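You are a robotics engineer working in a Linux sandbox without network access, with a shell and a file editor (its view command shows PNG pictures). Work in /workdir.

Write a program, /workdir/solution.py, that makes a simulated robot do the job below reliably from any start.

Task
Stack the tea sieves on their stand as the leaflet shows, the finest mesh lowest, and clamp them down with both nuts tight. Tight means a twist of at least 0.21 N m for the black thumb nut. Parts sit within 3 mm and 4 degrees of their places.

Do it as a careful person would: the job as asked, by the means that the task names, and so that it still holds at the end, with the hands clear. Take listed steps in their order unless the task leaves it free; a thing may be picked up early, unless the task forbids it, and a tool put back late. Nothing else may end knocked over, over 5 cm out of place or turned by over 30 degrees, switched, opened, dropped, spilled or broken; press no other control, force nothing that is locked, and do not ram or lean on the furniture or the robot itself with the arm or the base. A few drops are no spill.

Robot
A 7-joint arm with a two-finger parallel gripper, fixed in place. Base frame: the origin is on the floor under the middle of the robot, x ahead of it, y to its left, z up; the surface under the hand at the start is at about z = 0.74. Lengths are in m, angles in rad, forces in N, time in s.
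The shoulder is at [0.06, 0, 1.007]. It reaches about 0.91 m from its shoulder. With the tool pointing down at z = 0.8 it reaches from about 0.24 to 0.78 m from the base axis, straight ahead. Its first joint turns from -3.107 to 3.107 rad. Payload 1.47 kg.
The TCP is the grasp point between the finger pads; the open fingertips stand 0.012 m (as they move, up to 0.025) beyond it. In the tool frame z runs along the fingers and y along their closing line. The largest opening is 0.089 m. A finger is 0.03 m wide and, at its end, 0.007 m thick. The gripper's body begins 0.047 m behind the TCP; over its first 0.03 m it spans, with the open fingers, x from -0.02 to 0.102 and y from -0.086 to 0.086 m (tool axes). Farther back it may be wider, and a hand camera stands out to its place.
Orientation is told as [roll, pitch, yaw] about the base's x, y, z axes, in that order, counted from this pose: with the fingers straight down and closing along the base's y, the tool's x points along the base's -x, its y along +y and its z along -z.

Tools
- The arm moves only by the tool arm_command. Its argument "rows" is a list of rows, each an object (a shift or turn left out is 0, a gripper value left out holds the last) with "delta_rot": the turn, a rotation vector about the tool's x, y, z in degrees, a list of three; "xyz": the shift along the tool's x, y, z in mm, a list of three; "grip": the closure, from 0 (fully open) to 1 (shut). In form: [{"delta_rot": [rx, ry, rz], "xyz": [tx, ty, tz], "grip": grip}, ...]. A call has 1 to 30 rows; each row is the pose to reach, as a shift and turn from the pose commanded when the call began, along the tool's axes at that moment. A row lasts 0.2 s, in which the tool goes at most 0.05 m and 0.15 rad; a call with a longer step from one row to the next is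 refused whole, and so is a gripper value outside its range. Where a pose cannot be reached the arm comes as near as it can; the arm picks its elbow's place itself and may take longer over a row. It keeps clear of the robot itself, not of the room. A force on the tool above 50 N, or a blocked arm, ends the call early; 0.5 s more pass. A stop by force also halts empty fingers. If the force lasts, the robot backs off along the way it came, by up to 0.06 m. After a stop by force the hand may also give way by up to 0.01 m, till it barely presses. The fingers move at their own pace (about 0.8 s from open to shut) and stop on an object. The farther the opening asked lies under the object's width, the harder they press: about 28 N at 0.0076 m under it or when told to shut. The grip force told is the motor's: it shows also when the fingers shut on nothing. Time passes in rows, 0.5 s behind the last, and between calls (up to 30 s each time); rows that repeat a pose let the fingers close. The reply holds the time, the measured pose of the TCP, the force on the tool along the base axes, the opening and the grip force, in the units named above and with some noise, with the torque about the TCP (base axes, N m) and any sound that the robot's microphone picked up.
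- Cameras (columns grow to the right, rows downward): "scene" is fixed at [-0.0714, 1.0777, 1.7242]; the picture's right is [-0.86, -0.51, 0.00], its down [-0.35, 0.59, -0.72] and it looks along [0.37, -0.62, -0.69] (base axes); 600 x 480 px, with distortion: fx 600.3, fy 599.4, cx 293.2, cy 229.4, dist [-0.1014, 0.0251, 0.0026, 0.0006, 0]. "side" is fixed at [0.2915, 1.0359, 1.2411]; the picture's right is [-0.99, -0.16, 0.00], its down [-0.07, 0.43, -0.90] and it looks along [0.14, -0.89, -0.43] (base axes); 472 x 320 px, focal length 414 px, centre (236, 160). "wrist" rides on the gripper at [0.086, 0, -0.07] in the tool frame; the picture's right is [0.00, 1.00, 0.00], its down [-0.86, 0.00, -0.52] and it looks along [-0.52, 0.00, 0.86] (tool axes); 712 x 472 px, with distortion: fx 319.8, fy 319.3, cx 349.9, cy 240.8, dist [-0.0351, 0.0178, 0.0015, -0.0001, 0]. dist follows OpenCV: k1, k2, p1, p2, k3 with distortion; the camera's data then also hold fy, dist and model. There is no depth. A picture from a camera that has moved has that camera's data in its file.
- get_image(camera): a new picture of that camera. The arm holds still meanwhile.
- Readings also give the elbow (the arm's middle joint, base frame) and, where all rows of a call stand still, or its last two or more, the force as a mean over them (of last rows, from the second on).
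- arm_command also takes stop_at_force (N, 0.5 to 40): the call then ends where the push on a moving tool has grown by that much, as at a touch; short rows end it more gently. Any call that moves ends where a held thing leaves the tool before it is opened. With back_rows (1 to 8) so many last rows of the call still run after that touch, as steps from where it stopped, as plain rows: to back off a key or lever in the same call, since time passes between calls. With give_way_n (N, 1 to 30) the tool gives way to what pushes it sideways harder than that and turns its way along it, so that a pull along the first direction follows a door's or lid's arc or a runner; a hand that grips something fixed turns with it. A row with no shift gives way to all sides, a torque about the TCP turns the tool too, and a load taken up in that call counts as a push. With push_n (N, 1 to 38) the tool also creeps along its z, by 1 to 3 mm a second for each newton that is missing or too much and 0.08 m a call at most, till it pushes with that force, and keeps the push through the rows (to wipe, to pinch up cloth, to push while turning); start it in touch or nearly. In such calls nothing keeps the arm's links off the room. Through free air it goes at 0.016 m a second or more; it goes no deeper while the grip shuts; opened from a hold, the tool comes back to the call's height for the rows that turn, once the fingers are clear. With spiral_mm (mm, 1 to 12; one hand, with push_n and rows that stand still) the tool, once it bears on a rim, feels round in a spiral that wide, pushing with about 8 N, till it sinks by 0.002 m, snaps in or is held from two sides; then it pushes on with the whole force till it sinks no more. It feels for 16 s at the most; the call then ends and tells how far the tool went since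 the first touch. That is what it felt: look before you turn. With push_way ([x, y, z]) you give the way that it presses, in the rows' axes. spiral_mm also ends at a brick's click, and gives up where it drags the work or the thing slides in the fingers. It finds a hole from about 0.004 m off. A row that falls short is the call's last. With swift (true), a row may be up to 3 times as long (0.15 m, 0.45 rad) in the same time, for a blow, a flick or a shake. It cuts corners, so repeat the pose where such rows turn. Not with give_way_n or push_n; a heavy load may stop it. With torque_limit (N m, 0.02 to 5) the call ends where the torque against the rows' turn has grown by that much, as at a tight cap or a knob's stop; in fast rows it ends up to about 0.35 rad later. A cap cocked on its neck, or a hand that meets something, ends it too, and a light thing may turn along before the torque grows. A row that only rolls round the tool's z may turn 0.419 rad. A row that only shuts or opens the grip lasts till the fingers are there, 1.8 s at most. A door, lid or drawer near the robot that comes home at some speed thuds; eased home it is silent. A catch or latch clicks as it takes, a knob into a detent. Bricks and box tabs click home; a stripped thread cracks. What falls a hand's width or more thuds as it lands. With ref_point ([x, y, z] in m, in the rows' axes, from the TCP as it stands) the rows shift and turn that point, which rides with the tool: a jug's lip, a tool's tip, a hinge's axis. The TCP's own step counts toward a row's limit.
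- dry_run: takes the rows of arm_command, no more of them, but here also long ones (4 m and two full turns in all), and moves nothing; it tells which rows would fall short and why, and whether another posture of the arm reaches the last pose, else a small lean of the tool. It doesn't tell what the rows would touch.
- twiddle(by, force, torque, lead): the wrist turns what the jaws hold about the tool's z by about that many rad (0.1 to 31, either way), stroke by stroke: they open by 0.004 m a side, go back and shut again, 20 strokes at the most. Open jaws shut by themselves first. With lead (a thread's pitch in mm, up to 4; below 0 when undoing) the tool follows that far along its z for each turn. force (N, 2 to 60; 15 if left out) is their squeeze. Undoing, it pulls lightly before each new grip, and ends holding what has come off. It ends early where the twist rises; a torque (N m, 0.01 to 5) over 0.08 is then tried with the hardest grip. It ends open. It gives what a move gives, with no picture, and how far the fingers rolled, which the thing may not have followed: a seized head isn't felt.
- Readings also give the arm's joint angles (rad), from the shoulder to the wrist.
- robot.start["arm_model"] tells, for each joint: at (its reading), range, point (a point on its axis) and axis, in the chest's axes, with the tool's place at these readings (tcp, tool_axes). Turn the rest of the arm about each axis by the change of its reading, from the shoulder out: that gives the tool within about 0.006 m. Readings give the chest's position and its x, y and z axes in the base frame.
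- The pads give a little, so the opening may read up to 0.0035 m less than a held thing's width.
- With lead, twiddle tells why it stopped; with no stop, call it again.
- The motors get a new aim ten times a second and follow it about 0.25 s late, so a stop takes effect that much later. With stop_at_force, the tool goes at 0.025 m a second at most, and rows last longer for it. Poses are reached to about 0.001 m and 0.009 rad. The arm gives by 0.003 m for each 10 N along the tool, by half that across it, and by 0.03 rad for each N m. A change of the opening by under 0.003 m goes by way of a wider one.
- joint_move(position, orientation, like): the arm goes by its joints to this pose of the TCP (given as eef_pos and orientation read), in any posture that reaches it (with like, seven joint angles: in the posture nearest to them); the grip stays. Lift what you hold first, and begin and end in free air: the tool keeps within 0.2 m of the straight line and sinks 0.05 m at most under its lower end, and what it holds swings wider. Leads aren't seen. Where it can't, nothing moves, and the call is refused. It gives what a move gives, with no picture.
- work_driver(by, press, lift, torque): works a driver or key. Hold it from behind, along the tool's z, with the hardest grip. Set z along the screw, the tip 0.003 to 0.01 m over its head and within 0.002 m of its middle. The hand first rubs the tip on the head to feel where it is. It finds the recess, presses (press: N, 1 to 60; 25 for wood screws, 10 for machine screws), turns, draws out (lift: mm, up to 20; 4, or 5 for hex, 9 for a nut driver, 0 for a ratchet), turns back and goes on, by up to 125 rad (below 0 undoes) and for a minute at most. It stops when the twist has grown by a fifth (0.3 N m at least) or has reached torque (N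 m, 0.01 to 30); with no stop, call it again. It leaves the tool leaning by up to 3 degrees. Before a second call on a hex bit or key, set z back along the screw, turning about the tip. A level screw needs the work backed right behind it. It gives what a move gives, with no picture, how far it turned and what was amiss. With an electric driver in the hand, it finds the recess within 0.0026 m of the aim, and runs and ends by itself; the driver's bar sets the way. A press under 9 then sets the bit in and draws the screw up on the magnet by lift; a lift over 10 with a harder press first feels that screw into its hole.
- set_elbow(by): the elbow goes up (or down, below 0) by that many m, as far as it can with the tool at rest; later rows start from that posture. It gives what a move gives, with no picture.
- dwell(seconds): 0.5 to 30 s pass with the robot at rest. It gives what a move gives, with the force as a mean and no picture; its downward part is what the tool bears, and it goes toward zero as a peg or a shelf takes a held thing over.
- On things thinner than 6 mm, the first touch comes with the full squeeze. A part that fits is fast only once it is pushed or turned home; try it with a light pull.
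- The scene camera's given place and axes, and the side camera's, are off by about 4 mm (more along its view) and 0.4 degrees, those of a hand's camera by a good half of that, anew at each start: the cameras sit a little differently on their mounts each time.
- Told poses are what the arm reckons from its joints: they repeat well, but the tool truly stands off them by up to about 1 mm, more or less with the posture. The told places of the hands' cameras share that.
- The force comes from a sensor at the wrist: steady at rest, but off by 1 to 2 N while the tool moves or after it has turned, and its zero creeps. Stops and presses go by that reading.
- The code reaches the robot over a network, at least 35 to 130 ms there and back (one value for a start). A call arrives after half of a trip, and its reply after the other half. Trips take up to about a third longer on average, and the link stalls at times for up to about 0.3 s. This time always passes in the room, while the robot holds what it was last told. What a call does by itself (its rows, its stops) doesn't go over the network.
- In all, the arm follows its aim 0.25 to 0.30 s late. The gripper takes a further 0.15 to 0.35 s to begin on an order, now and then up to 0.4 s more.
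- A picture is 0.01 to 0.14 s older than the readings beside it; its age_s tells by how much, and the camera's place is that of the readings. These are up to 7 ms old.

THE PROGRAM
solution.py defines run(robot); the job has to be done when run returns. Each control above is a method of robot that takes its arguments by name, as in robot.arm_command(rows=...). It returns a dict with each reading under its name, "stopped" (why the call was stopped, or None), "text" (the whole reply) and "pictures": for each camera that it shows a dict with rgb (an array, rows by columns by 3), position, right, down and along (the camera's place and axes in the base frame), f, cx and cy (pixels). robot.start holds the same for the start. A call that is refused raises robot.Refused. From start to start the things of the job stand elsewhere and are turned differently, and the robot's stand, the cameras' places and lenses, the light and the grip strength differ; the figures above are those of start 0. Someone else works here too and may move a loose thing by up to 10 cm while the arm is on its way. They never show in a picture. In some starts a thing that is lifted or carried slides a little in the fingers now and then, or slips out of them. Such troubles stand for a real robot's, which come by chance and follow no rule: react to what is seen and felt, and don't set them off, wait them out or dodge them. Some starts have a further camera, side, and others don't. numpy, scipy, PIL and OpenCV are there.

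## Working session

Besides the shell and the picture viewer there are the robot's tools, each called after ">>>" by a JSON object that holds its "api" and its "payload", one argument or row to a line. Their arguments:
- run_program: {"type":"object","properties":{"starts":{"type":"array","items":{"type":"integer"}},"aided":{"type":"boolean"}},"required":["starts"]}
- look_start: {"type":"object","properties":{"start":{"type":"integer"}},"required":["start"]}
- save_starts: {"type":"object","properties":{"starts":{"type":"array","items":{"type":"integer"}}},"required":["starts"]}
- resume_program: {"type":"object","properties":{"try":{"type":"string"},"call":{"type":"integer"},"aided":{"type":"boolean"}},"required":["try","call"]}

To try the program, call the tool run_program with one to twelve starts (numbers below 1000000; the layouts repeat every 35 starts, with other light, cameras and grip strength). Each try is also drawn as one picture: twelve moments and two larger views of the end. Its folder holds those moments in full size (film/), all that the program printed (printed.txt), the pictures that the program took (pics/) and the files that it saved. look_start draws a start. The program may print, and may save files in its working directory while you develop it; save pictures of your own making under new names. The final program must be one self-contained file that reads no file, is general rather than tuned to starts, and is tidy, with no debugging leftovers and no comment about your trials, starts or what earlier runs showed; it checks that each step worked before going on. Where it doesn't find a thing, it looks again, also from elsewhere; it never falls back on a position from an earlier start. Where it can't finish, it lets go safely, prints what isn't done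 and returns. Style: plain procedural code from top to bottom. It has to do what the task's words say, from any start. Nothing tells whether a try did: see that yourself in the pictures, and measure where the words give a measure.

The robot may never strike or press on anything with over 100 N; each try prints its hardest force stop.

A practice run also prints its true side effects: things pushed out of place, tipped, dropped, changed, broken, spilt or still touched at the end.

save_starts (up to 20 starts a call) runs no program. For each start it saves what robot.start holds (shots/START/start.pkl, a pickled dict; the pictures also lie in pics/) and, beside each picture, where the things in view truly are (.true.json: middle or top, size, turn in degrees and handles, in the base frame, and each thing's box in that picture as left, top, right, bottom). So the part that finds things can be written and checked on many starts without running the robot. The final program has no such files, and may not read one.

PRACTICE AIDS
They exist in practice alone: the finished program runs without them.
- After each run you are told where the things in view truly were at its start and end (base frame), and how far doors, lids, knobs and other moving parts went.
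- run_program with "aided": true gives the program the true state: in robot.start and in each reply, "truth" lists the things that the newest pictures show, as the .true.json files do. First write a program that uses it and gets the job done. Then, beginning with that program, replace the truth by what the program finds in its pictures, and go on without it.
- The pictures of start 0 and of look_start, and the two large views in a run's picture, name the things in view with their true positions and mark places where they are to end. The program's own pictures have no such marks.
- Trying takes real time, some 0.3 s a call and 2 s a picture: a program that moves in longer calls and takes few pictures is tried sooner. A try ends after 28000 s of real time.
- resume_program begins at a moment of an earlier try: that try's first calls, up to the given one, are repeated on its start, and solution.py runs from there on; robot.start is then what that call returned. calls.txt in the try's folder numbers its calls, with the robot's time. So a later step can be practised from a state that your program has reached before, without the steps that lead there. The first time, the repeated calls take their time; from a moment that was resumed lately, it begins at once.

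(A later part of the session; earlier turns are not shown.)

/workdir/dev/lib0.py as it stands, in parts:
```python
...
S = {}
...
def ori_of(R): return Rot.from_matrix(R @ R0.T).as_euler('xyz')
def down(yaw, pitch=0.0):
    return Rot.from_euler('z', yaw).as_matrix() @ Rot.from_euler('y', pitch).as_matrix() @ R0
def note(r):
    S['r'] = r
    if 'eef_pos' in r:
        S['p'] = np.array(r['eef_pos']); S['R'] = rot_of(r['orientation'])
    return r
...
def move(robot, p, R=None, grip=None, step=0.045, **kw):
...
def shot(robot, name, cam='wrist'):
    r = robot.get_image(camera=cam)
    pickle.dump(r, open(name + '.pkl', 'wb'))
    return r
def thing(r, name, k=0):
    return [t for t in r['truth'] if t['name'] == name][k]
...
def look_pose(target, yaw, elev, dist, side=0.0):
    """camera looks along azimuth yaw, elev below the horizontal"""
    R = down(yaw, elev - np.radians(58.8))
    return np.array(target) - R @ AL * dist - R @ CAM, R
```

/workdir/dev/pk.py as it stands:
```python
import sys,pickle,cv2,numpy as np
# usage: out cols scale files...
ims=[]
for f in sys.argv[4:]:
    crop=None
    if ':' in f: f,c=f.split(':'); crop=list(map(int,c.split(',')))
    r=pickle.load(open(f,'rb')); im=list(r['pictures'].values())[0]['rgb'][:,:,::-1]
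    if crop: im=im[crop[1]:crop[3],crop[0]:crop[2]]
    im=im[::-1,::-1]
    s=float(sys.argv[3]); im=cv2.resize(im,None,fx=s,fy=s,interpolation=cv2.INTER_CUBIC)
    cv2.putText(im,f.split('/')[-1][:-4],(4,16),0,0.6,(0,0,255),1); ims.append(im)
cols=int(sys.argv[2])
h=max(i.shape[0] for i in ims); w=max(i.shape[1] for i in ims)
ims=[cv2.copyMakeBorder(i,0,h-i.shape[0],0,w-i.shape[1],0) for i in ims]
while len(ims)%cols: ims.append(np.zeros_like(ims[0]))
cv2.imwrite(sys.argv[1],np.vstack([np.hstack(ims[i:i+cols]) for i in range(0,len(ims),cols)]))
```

View /workdir/view/a.png

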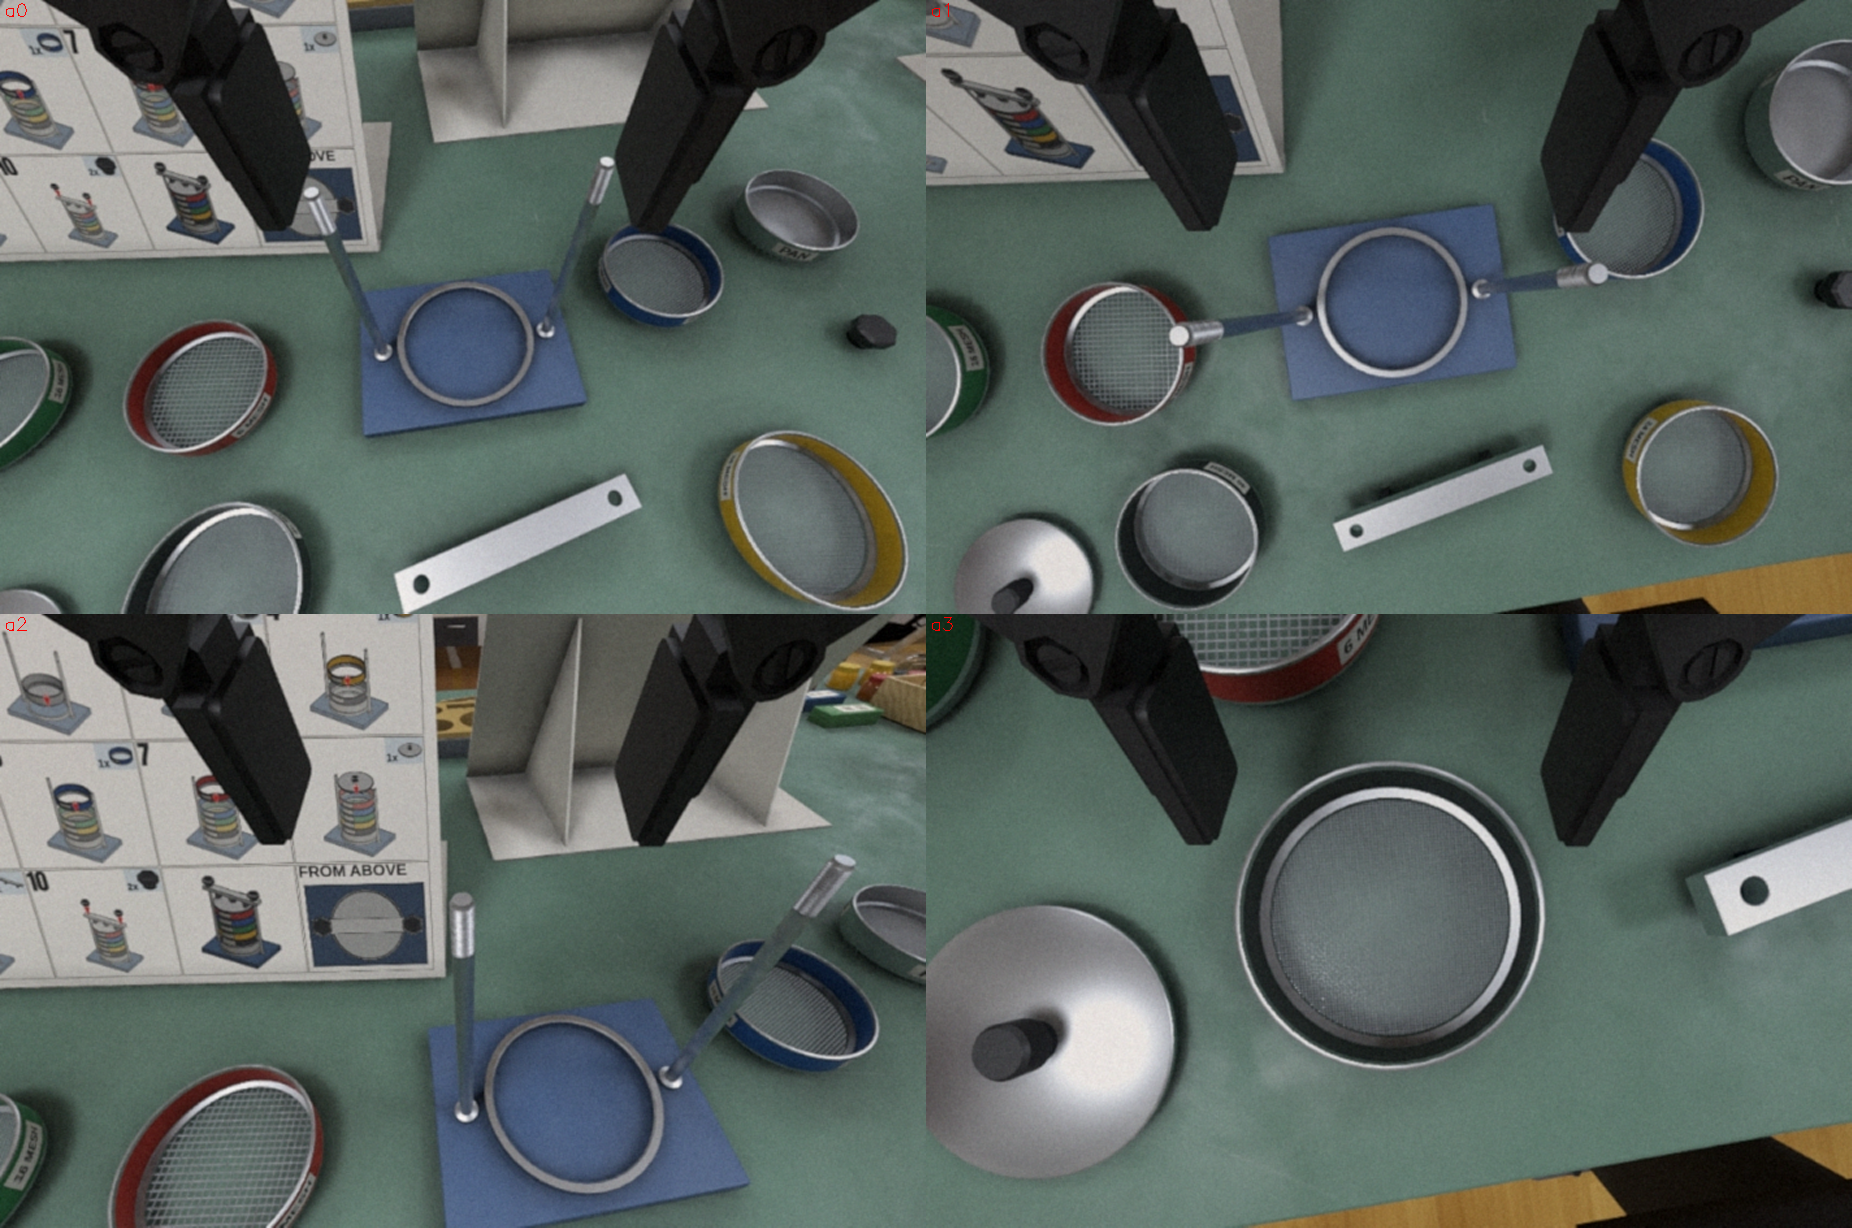

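View /workdir/view/b.png

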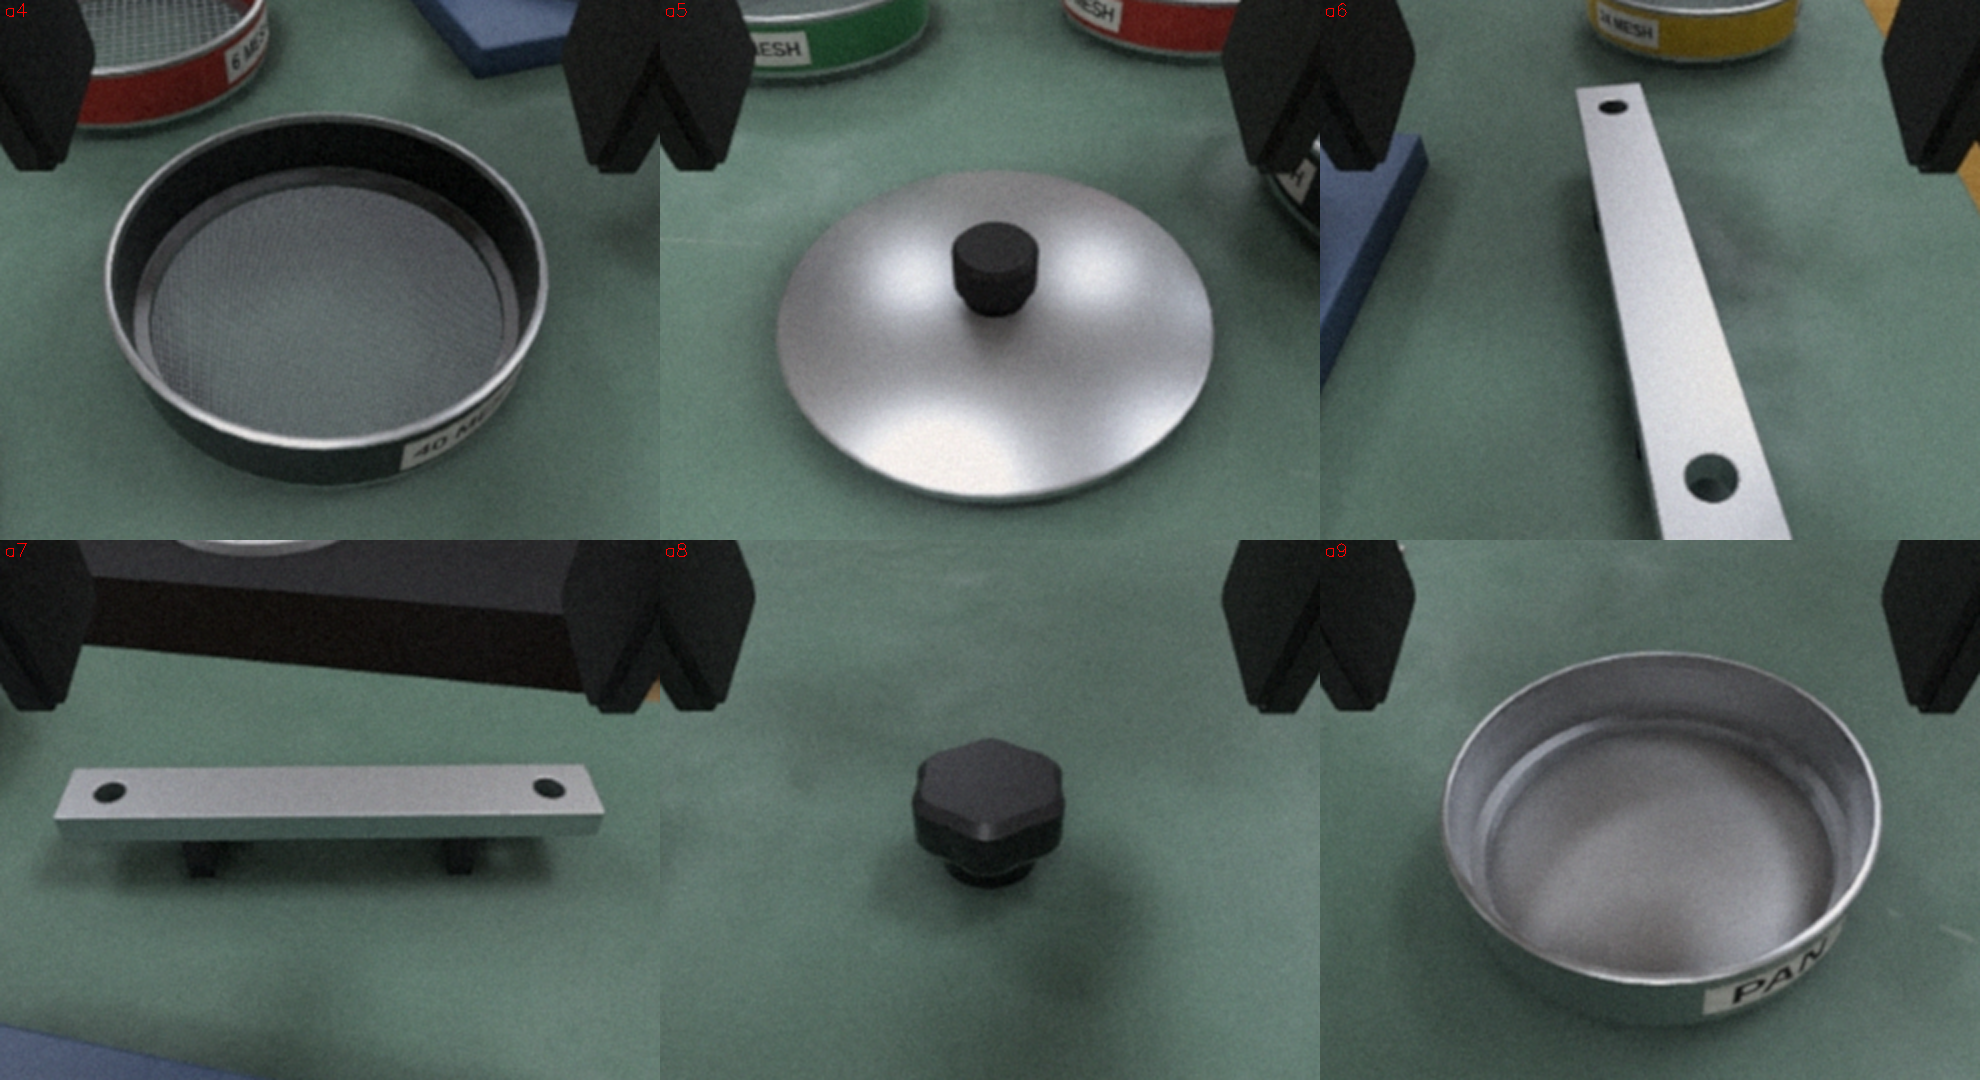

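```bash
cd /workdir; cat > dev/vis0.py <<'EOF'
import numpy as np, cv2, pickle
from scipy.spatial.transform import Rotation as Rot
def load(f): 
    r=pickle.load(open(f,'rb')); return list(r['pictures'].values())[0]
def pose(pic, e=np.zeros(6)):
    R=np.column_stack([pic['right'],pic['down'],pic['along']]); u,_,v=np.linalg.svd(R); R=u@v
    return np.array(pic['position'])+R@e[:3], R@Rot.from_rotvec(e[3:]).as_matrix()
def project(pic,P,e=np.zeros(6)):
    t,R=pose(pic,e); q=(np.asarray(P)-t)@R
    x=q[...,0]/q[...,2]; y=q[...,1]/q[...,2]; k1,k2,p1,p2,k3=pic.get('dist',[0]*5)
    r2=x*x+y*y; s=1+r2*(k1+r2*(k2+r2*k3))
    return np.stack([pic['f']*(x*s+2*p1*x*y+p2*(r2+2*x*x))+pic['cx'], pic.get('fy',pic['f'])*(y*s+p1*(r2+2*y*y)+2*p2*x*y)+pic['cy']],-1)
def plane(pic,c,z,half,res,e=np.zeros(6),yaw=0):
    g=np.arange(-half,half,res); A,B=np.meshgrid(g,-g); cs,sn=np.cos(yaw),np.sin(yaw)
    P=np.stack([c[0]+A*cs-B*sn,c[1]+A*sn+B*cs,A*0+z],-1); uv=project(pic,P,e).astype(np.float32)
    return cv2.remap(pic['rgb'],uv[...,0],uv[...,1],cv2.INTER_CUBIC)
def zoom(pic,box,s):
    im=pic['rgb'][box[1]:box[3],box[0]:box[2],::-1]
    im=cv2.resize(im,None,fx=s,fy=s,interpolation=cv2.INTER_CUBIC)
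    return im
EOF
python3 -c "
import sys; sys.path.insert(0,'dev')
from vis0 import *
P='runs/004_start0/'
def grid(im,box,s):
    for x in range((box[0]+9)//10*10,box[2],10):
        X=int((x-box[0]+.5)*s); cv2.line(im,(X,0),(X,8),(0,0,255)); cv2.putText(im,str(x),(X-12,20),0,.35,(0,255,255))
    for y in range((box[1]+9)//10*10,box[3],10):
        Y=int((y-box[1]+.5)*s); cv2.line(im,(0,Y),(8,Y),(0,0,255)); cv2.putText(im,str(y),(10,Y+4),0,.35,(0,255,255))
    return im
b=(150,20,390,190); A=grid(zoom(load(P+'a2.pkl'),b,5),b,5)
b=(325,170,385,270); B=grid(zoom(load(P+'a2.pkl'),b,8.5),b,8.5)
cv2.imwrite('view/a.png',np.hstack([A,B]))
"

```

```text
(no output)
```

View /workdir/view/a.png

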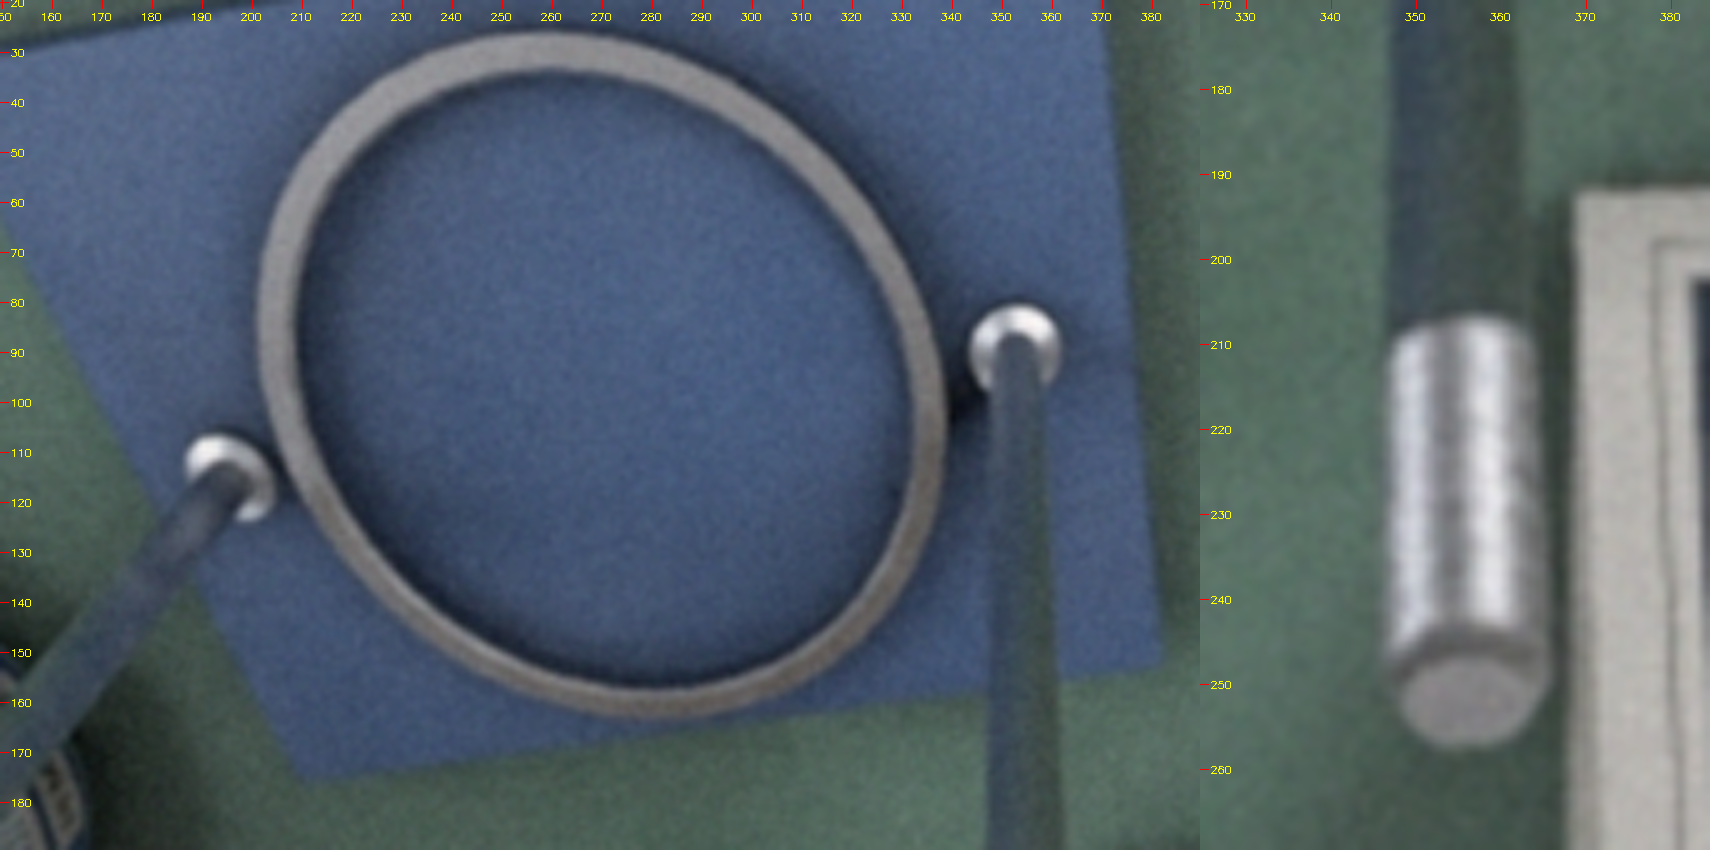

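```bash
cd /workdir; cat >> dev/lib0.py <<'EOF'
SH = np.array([0.06, 0, 1.007])
def wrap(a): return (a + np.pi) % (2*np.pi) - np.pi
def posture(p, R):
    z = R[:, 2]; f = np.array(p) - 0.247*z - SH
    az = math.atan2(f[1], f[0]); u = np.array([math.cos(az), math.sin(az), 0])
    lean = math.atan2(z @ u, -z[2])
    r = f @ u - 0.076*math.cos(lean); h = f[2] - 0.076*math.sin(lean)
    a, b = 0.2977, 0.3512; d = min(math.hypot(r, h), a+b-1e-4)
    up = math.atan2(r, h) - math.acos((a*a+d*d-b*b)/(2*a*d))
    inner = math.acos((a*a+b*b-d*d)/(2*a*b))
    j2 = up - 0.1773; j4 = np.pi - inner + 0.1773 + 0.2225
    j6 = np.pi - (j2 + j4) + lean
    yaw = math.atan2(-R[0, 1], R[1, 1])
    return [az, j2, 0, j4, 0, j6, wrap(az - yaw - np.pi)]
def jmove(robot, p, R):
    q = posture(p, R)
    r = note(robot.joint_move(position=[float(x) for x in p], orientation=ori_of(R).tolist(), like=[float(x) for x in q]))
    print('jmove', r['clock'], np.round(q,2), r['joint angles'], np.round((S['p']-p)*1000,1), np.round(Rot.from_matrix(S['R']@R.T).as_rotvec(),4))
    return r
def brief(tag, r):
    print(tag, r['clock'], r['stopped'], r['eef_pos'], r['orientation'], 'F', r['ft_force'], 'M', r['moment'], 'w', r['gripper_width'], r['grip_force'], [l for l in r['text'].split('\n') if ':' not in l or l.split(':')[0] in ('sound','heard','note')])
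def grip(robot, g, n=1):
    return note(robot.arm_command(rows=[dict(grip=g)]*n))
def touch(robot, depth, f=3, step=0.001):
    while depth > 1e-6:
        n = min(30, math.ceil(depth/step)); d = S['R'].T @ np.array([0,0,-step])
        r = note(robot.arm_command(rows=[dict(xyz=(d*1000*(i+1)).tolist()) for i in range(n)], stop_at_force=f))
        depth -= n*step
        if r['stopped']: break
    return r
EOF
cat > dev/e3.py <<'EOF'
def run(robot):
    note(robot.start)
    T = robot.start['truth']
    def g(n): return np.array([t for t in T if t['name']==n][0]['centre'])
    st = g('sieve stand')
    for k, yaw in enumerate([-10, -90, -170, 100]):
        for j, (z, el) in enumerate([(0.985, 58.8), (1.0, 85)]):
            p, R = look_pose([st[0], st[1], 0.76], np.radians(yaw), np.radians(el), 0.33 if j else 0.36)
            p = p + (R @ np.array([-1,0,0]))*[1,1,0]*(0.06 if j==0 else 0)
            r = jmove(robot, p, R)
            if k==0 and j==0: print(r['text'])
            shot(robot, f's{k}{j}')
    R = down(np.radians(-90))
    jmove(robot, [st[0], st[1], 1.0], R)
    for k in range(3):
        brief('fix', move(robot, [st[0], st[1], 1.0], R))
    brief('shut', grip(robot, 1))
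    shot(robot, 'shut')
    move(robot, [st[0]+0.001, st[1]+0.066, 0.975], R)
    brief('rod', touch(robot, 0.03)); brief('d', note(robot.dwell(seconds=0.5)))
    move(robot, [st[0]+0.001, st[1]+0.066, 1.0], R)
    R = down(np.radians(-181))
    move(robot, [st[0]-0.02, st[1], 1.0], R)
    move(robot, [st[0]-0.02, st[1], 0.80], R)
    brief('plate', touch(robot, 0.04)); brief('d', note(robot.dwell(seconds=0.5)))
    move(robot, [st[0]-0.02, st[1], 0.80], R)
    move(robot, [st[0]-0.053, st[1], 0.80], R)
    brief('ring', touch(robot, 0.04)); brief('d', note(robot.dwell(seconds=0.5)))
    move(robot, [st[0]-0.053, st[1], 0.80], R)
    move(robot, [st[0]-0.095, st[1], 0.79], R)
    brief('table', touch(robot, 0.04)); brief('d', note(robot.dwell(seconds=0.5)))
    move(robot, [st[0]-0.095, st[1], 1.0], R)
    c = g('sieve pan')
    R = down(np.radians(-90))
    P = np.array([c[0]-0.0505, c[1], 0.778])
    grip(robot, 0.7)
    jmove(robot, P+[0,0,0.22], R)
    move(robot, P+[0,0,0.1], R); shot(robot, 'p0')
    move(robot, P+[0,0,0.04], R); shot(robot, 'p1')
    brief('down', move(robot, P, R)); shot(robot, 'p2')
    brief('grip', grip(robot, 1)); shot(robot, 'p3')
    brief('up', move(robot, P+[0,0,0.05], R)); r = shot(robot, 'p4'); print(thing(r,'sieve pan'))
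    brief('d', note(robot.dwell(seconds=0.5)))
    move(robot, P+[0,0,0.21], R)
    Q = np.array([st[0]-0.0505, st[1], 0.988])
    jmove(robot, Q, R); r = shot(robot, 'p5'); print(thing(r,'sieve pan'))
    brief('down', move(robot, Q-[0,0,0.18], R)); r = shot(robot, 'p6'); print(thing(r,'sieve pan'))
    brief('t', touch(robot, 0.03, 5));  r = shot(robot, 'p7'); print(thing(r,'sieve pan'))
    brief('open', grip(robot, 0.75))
    move(robot, S['p']+[0,0,0.05], R);  r = shot(robot, 'p8'); print(thing(r,'sieve pan'))
    move(robot, S['p']+[0,0,0.15], R)
EOF
cat dev/lib0.py dev/e3.py > solution.py; python3 -c "
exec(open('dev/lib0.py').read())
print(posture([0.3843, 0.2573, 1.076], down(0)))
print(posture([0.3829, 0.107, 0.8479], down(np.radians(-170), np.radians(45-58.8))))"
```

```text
[0.6707042945897952, -0.22009238935079334, 0, 1.9604809756719705, 0, 1.401204067268616, -2.470888358999998]
[0.29855645457051344, -0.0629650469406986, 0, 2.451736977347232, 0, 0.5137453658804292, 0.12402352937108052]
```

>>> {"api": "run_program", "payload": {
  "starts": [0],
  "aided": true
}}

```text
start 0: the program ran to its end; ended at 90 s after 63 calls; force stops 0; side effects: none; picture: runs/005_start0/film.png
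truly, at the start (base frame, m): sieve stand middle [0.487, 0.111, 0.836], turned -91.0 degrees; sieve pan middle [0.567, -0.23, 0.754], turned 120.0 degrees; black test sieve middle [0.343, 0.286, 0.754], turned 168.0 degrees; yellow test sieve middle [0.324, -0.092, 0.754], turned -99.0 degrees; green test sieve middle [0.494, 0.476, 0.754], turned 14.0 degrees; blue test sieve middle [0.525, -0.07, 0.754], turned -68.0 degrees; red test sieve middle [0.484, 0.315, 0.754], turned 82.0 degrees; sieve lid middle [0.318, 0.425, 0.752], turned -83.0 degrees; clamp bar middle [0.342, 0.099, 0.754], turned 101.0 degrees; black thumb nut middle [0.353, -0.273, 0.75], turned 149.0 degrees; black thumb nut middle [0.438, -0.227, 0.75], turned -12.0 degrees; sieve leaflet middle [0.722, 0.372, 0.873], turned -98.0 degrees
truly, at the end (base frame, m): sieve stand middle [0.487, 0.111, 0.836], turned -91.0 degrees; sieve pan middle [0.486, 0.111, 0.77], turned 121.0 degrees; black test sieve middle [0.343, 0.286, 0.754], turned 168.0 degrees; yellow test sieve middle [0.324, -0.092, 0.754], turned -99.0 degrees; green test sieve middle [0.494, 0.476, 0.754], turned 14.0 degrees; blue test sieve middle [0.525, -0.07, 0.754], turned -68.0 degrees; red test sieve middle [0.484, 0.315, 0.754], turned 82.0 degrees; sieve lid middle [0.318, 0.425, 0.752], turned -83.0 degrees; clamp bar middle [0.342, 0.099, 0.754], turned 101.0 degrees; black thumb nut middle [0.353, -0.273, 0.75], turned 149.0 degrees; black thumb nut middle [0.438, -0.227, 0.75], turned -12.0 degrees; sieve leaflet middle [0.722, 0.372, 0.873], turned -98.0 degrees
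04, -0.01, 0.01] w 0.0 23.0 []
d 52.6 None [0.4342, 0.1106, 0.7863] [-0.003, 0.002, 3.126] F [-0.2, -0.1, 0.6] M [0.01, -0.03, 0.01] w 0.0 22.6 []
table 60.5 stopped in row 28: the force on the tool changed by as much as was asked; the commanded pose now lies on the row's line, as far along as the tool got [0.3916, 0.1114, 0.7643] [-0.002, 0.0, 3.126] F [-0.4, -0.3, 0.4] M [0.02, -0.03, 0.0] w 0.0 23.0 []
d 61.6 None [0.3918, 0.1115, 0.7643] [-0.002, 0.0, 3.126] F [-0.2, -0.2, 0.0] M [0.02, -0.02, 0.0] w 0.0 22.3 []
jmove 68.2 [-0.47  0.12  0.    1.81  0.    1.21 -2.04] [-0.342, 0.122, -0.134, 1.806, 0.019, 1.216, -2.049] [ 0.1 -0.1 -0.4] [ 0.002  -0.     -0.0042]
down 71.6 None [0.5173, -0.2302, 0.7783] [0.0, -0.005, -1.576] F [-0.5, -0.7, 0.1] M [0.1, -0.06, 0.0] w 0.0268 0.1 []
grip 73.2 None [0.5171, -0.2296, 0.778] [0.0, -0.005, -1.576] F [-0.6, -0.4, -0.2] M [0.08, -0.04, 0.01] w 0.0048 26.7 []
up 74.5 None [0.5165, -0.2304, 0.8279] [0.004, 0.002, -1.568] F [-0.9, -0.4, -1.4] M [0.06, -0.06, 0.0] w 0.0048 26.8 []
{'name': 'sieve pan', 'centre': [0.566, -0.23, 0.804], 'size': [0.103, 0.103, 0.028], 'yaw': 121.0, 'tilt': 0, 'foot_top_z': [0.79, 0.818]}
d 75.7 None [0.5161, -0.2302, 0.8282] [0.004, 0.002, -1.568] F [-0.6, -0.4, -1.4] M [0.06, -0.03, 0.0] w 0.0048 26.8 []
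jmove 79.7 [ 0.29 -0.27  0.    2.26  0.    1.15 -1.28] [0.283, -0.272, 0.002, 2.26, 0.0, 1.152, -1.286] [ 0.  -0.8  0.2] [ 0.      0.     -0.0002]
{'name': 'sieve pan', 'centre': [0.486, 0.11, 0.964], 'size': [0.103, 0.103, 0.028], 'yaw': 121.0, 'tilt': 0, 'foot_top_z': [0.95, 0.978]}
down 81.4 None [0.4363, 0.1111, 0.8078] [0.0, 0.0, -1.571] F [-0.3, -0.6, -1.5] M [0.11, 0.01, 0.01] w 0.0048 26.4 []
{'name': 'sieve pan', 'centre': [0.485, 0.111, 0.783], 'size': [0.103, 0.103, 0.028], 'yaw': 121.0, 'tilt': 0, 'foot_top_z': [0.769, 0.798]}
t 85.6 stopped in row 17: the force on the tool changed by as much as was asked; the commanded pose now lies on the row's line, as far along as the tool got [0.4367, 0.1113, 0.7941] [0.002, -0.002, -1.571] F [0.0, 0.2, 0.3] M [-0.09, 0.03, 0.0] w 0.0048 26.2 []
{'name': 'sieve pan', 'centre': [0.486, 0.111, 0.77], 'size': [0.103, 0.103, 0.028], 'yaw': 121.0, 'tilt': 0, 'foot_top_z': [0.756, 0.784]}
open 87.7 None [0.4363, 0.1121, 0.7943] [0.002, -0.002, -1.571] F [0.3, 0.2, 0.0] M [-0.03, 0.04, 0.0] w 0.022 0.1 []
{'name': 'sieve pan', 'centre': [0.486, 0.111, 0.77], 'size': [0.103, 0.103, 0.028], 'yaw': 121.0, 'tilt': 0, 'foot_top_z': [0.756, 0.784]}
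```

```bash
cd /workdir; P=runs/005_start0; head -40 $P/printed.txt | cut -c1-260; python3 dev/pk.py view/a.png 3 0.9 $P/p0.pkl $P/p1.pkl $P/p3.pkl $P/p5.pkl $P/p6.pkl $P/p8.pkl
```

```text
jmove 2.1 [ 0.3  -0.24  0.    2.2   0.    1.18 -2.67] [0.312, -0.237, -0.014, 2.201, -0.002, 1.176, -2.669] [-0.6  0.9 -0.4] [ 0.002  -0.0003  0.0015]
clock: 2.1
eef_pos: [0.4465, 0.1189, 0.9974]
orientation: [0.002, 0.0, -0.173]
ft_force: [0.2, 0.4, 0.2]
moment: [-0.06, 0.03, 0.0]
gripper_width: 0.0888
grip_force: 0.1
joint angles: [0.312, -0.237, -0.014, 2.201, -0.002, 1.176, -2.669]
elbow: [0.043, -0.0059, 1.3041]
chest position: [-0.0002, 0.0001, 1.0071]
chest axes: [[1.0, 0.0, 0.0], [0.0, 1.0, 0.0], [0.0, 0.0, 1.0]]
jmove 4.0 [ 0.16  0.31  0.    1.56  0.    0.83 -2.81] [-0.428, 0.387, 0.721, 1.567, -0.047, 1.688, -2.655] [ 0.2  0.7 -0.4] [-0.0002 -0.0013  0.0015]
jmove 7.3 [ 0.34 -0.07  0.    2.03  0.    1.18 -1.23] [0.154, -0.072, 0.182, 2.028, 0.014, 1.187, -1.243] [ 0.5 -0.2  0.3] [-0.002   0.004   0.0018]
jmove 8.9 [-0.04 -0.13  0.    2.2   0.    1.06 -1.61] [0.396, -0.147, -0.377, 2.185, 0.452, 1.126, -1.751] [-0.5  0.1 -0.2] [ 0.0017  0.0018 -0.0003]
jmove 11.9 [0.25 0.02 0.   1.93 0.   1.19 0.07] [0.422, 0.023, -0.176, 1.925, 0.005, 1.192, 0.073] [0.5 0.4 0.2] [ 0.001   0.0002 -0.0029]
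jmove 13.8 [ 0.29 -0.46  0.    2.6   0.    1.47  0.11] [-0.468, -0.599, 0.705, 2.564, 0.59, 0.658, -0.339] [ 0.4 -0.4 -0.6] [ 0.0007  0.0014 -0.0035]
jmove 16.9 [ 0.16 -0.12  0.    2.08  0.    1.18  1.56] [0.126, -0.119, 0.033, 2.082, 0.005, 1.176, 1.55] [ 0.1 -0.4 -0.4] [ 0.0004 -0.002   0.0037]
jmove 18.4 [ 0.53 -0.    0.    2.02  0.    0.96  1.92] [0.265, -0.003, 0.246, 2.014, -0.447, 1.318, 2.063] [-0.2  0.3  0.3] [-0.0011 -0.0038 -0.0016]
jmove 23.1 [ 0.25 -0.11  0.    2.07  0.    1.18 -1.32] [0.227, -0.115, 0.026, 2.073, 0.002, 1.182, -1.316] [ 0.1  0.  -0.2] [-0.     -0.002  -0.0022]
fix 23.9 None [0.487, 0.111, 0.9998] [0.002, 0.0, -1.573] F [1.0, 1.1, 0.5] M [-0.16, 0.15, 0.01] w 0.0888 0.0 []
fix 24.8 None [0.4869, 0.111, 1.001] [-0.005, -0.005, -1.564] F [0.7, 1.0, 0.4] M [-0.15, 0.1, 0.01] w 0.0888 0.0 []
fix 25.6 None [0.4872, 0.1108, 0.9998] [-0.002, 0.007, -1.574] F [0.7, 0.9, 0.6] M [-0.14, 0.09, 0.01] w 0.0888 0.1 []
shut 27.4 None [0.4871, 0.1108, 0.9999] [-0.002, 0.007, -1.572] F [0.8, 1.2, 0.4] M [-0.18, 0.12, 0.01] w 0.0 22.3 []
rod 33.1 stopped in row 20: the force on the tool changed by as much as was asked; the commanded pose now lies on the row's line, as far along as the tool got [0.4881, 0.177, 0.9572] [0.003, 0.0, -1.576] F [-0.4, -0.1, 0.6] M [-0.01, 0.0, 0.0] w 0.0 22.0 []
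d 34.2 None [0.4882, 0.1771, 0.9572] [0.003, 0.0, -1.576] F [-0.2, 0.3, 0.4] M [-0.04, -0.02, 0.0] w 0.0 22.4 []
plate 45.0 stopped in row 23: the force on the tool changed by as much as was asked; the commanded pose now lies on the row's line, as far along as the tool got [0.4674, 0.1116, 0.7782] [-0.004, 0.002, 3.126] F [0.1, -0.1, 0.1] M [0.02, 0.0, 0.0] w 0.0 22.5 []
d 46.0 None [0.4674, 0.1116, 0.7782] [-0.004, 0.002, 3.126] F [-0.1, -0.2, 0.4] M [0.01, -0.02, -0.01] w 0.0 22.3 []
ring 51.5 stopped in row 16: the force on the tool changed by as much as was asked; the commanded pose now lies on the row's line, as far along as the tool got [0.4341, 0.1106, 0.7863] [-0.002, 0.002, 3.126] F [-0.3, 0.1, 0.5] M [-0.04, -0.01, 0.01] w 0.0 23.0
d 52.6 None [0.4342, 0.1106, 0.7863] [-0.003, 0.002, 3.126] F [-0.2, -0.1, 0.6] M [0.01, -0.03, 0.01] w 0.0 22.6 []
table 60.5 stopped in row 28: the force on the tool changed by as much as was asked; the commanded pose now lies on the row's line, as far along as the tool got [0.3916, 0.1114, 0.7643] [-0.002, 0.0, 3.126] F [-0.4, -0.3, 0.4] M [0.02, -0.03, 0.0] w 0.0 23.0 [
d 61.6 None [0.3918, 0.1115, 0.7643] [-0.002, 0.0, 3.126] F [-0.2, -0.2, 0.0] M [0.02, -0.02, 0.0] w 0.0 22.3 []
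jmove 68.2 [-0.47  0.12  0.    1.81  0.    1.21 -2.04] [-0.342, 0.122, -0.134, 1.806, 0.019, 1.216, -2.049] [ 0.1 -0.1 -0.4] [ 0.002  -0.     -0.0042]
down 71.6 None [0.5173, -0.2302, 0.7783] [0.0, -0.005, -1.576] F [-0.5, -0.7, 0.1] M [0.1, -0.06, 0.0] w 0.0268 0.1 []
grip 73.2 None [0.5171, -0.2296, 0.778] [0.0, -0.005, -1.576] F [-0.6, -0.4, -0.2] M [0.08, -0.04, 0.01] w 0.0048 26.7 []
up 74.5 None [0.5165, -0.2304, 0.8279] [0.004, 0.002, -1.568] F [-0.9, -0.4, -1.4] M [0.06, -0.06, 0.0] w 0.0048 26.8 []
{'name': 'sieve pan', 'centre': [0.566, -0.23, 0.804], 'size': [0.103, 0.103, 0.028], 'yaw': 121.0, 'tilt': 0, 'foot_top_z': [0.79, 0.818]}
d 75.7 None [0.5161, -0.2302, 0.8282] [0.004, 0.002, -1.568] F [-0.6, -0.4, -1.4] M [0.06, -0.03, 0.0] w 0.0048 26.8 []
jmove 79.7 [ 0.29 -0.27  0.    2.26  0.    1.15 -1.28] [0.283, -0.272, 0.002, 2.26, 0.0, 1.152, -1.286] [ 0.  -0.8  0.2] [ 0.      0.     -0.0002]
{'name': 'sieve pan', 'centre': [0.486, 0.11, 0.964], 'size': [0.103, 0.103, 0.028], 'yaw': 121.0, 'tilt': 0, 'foot_top_z': [0.95, 0.978]}
```

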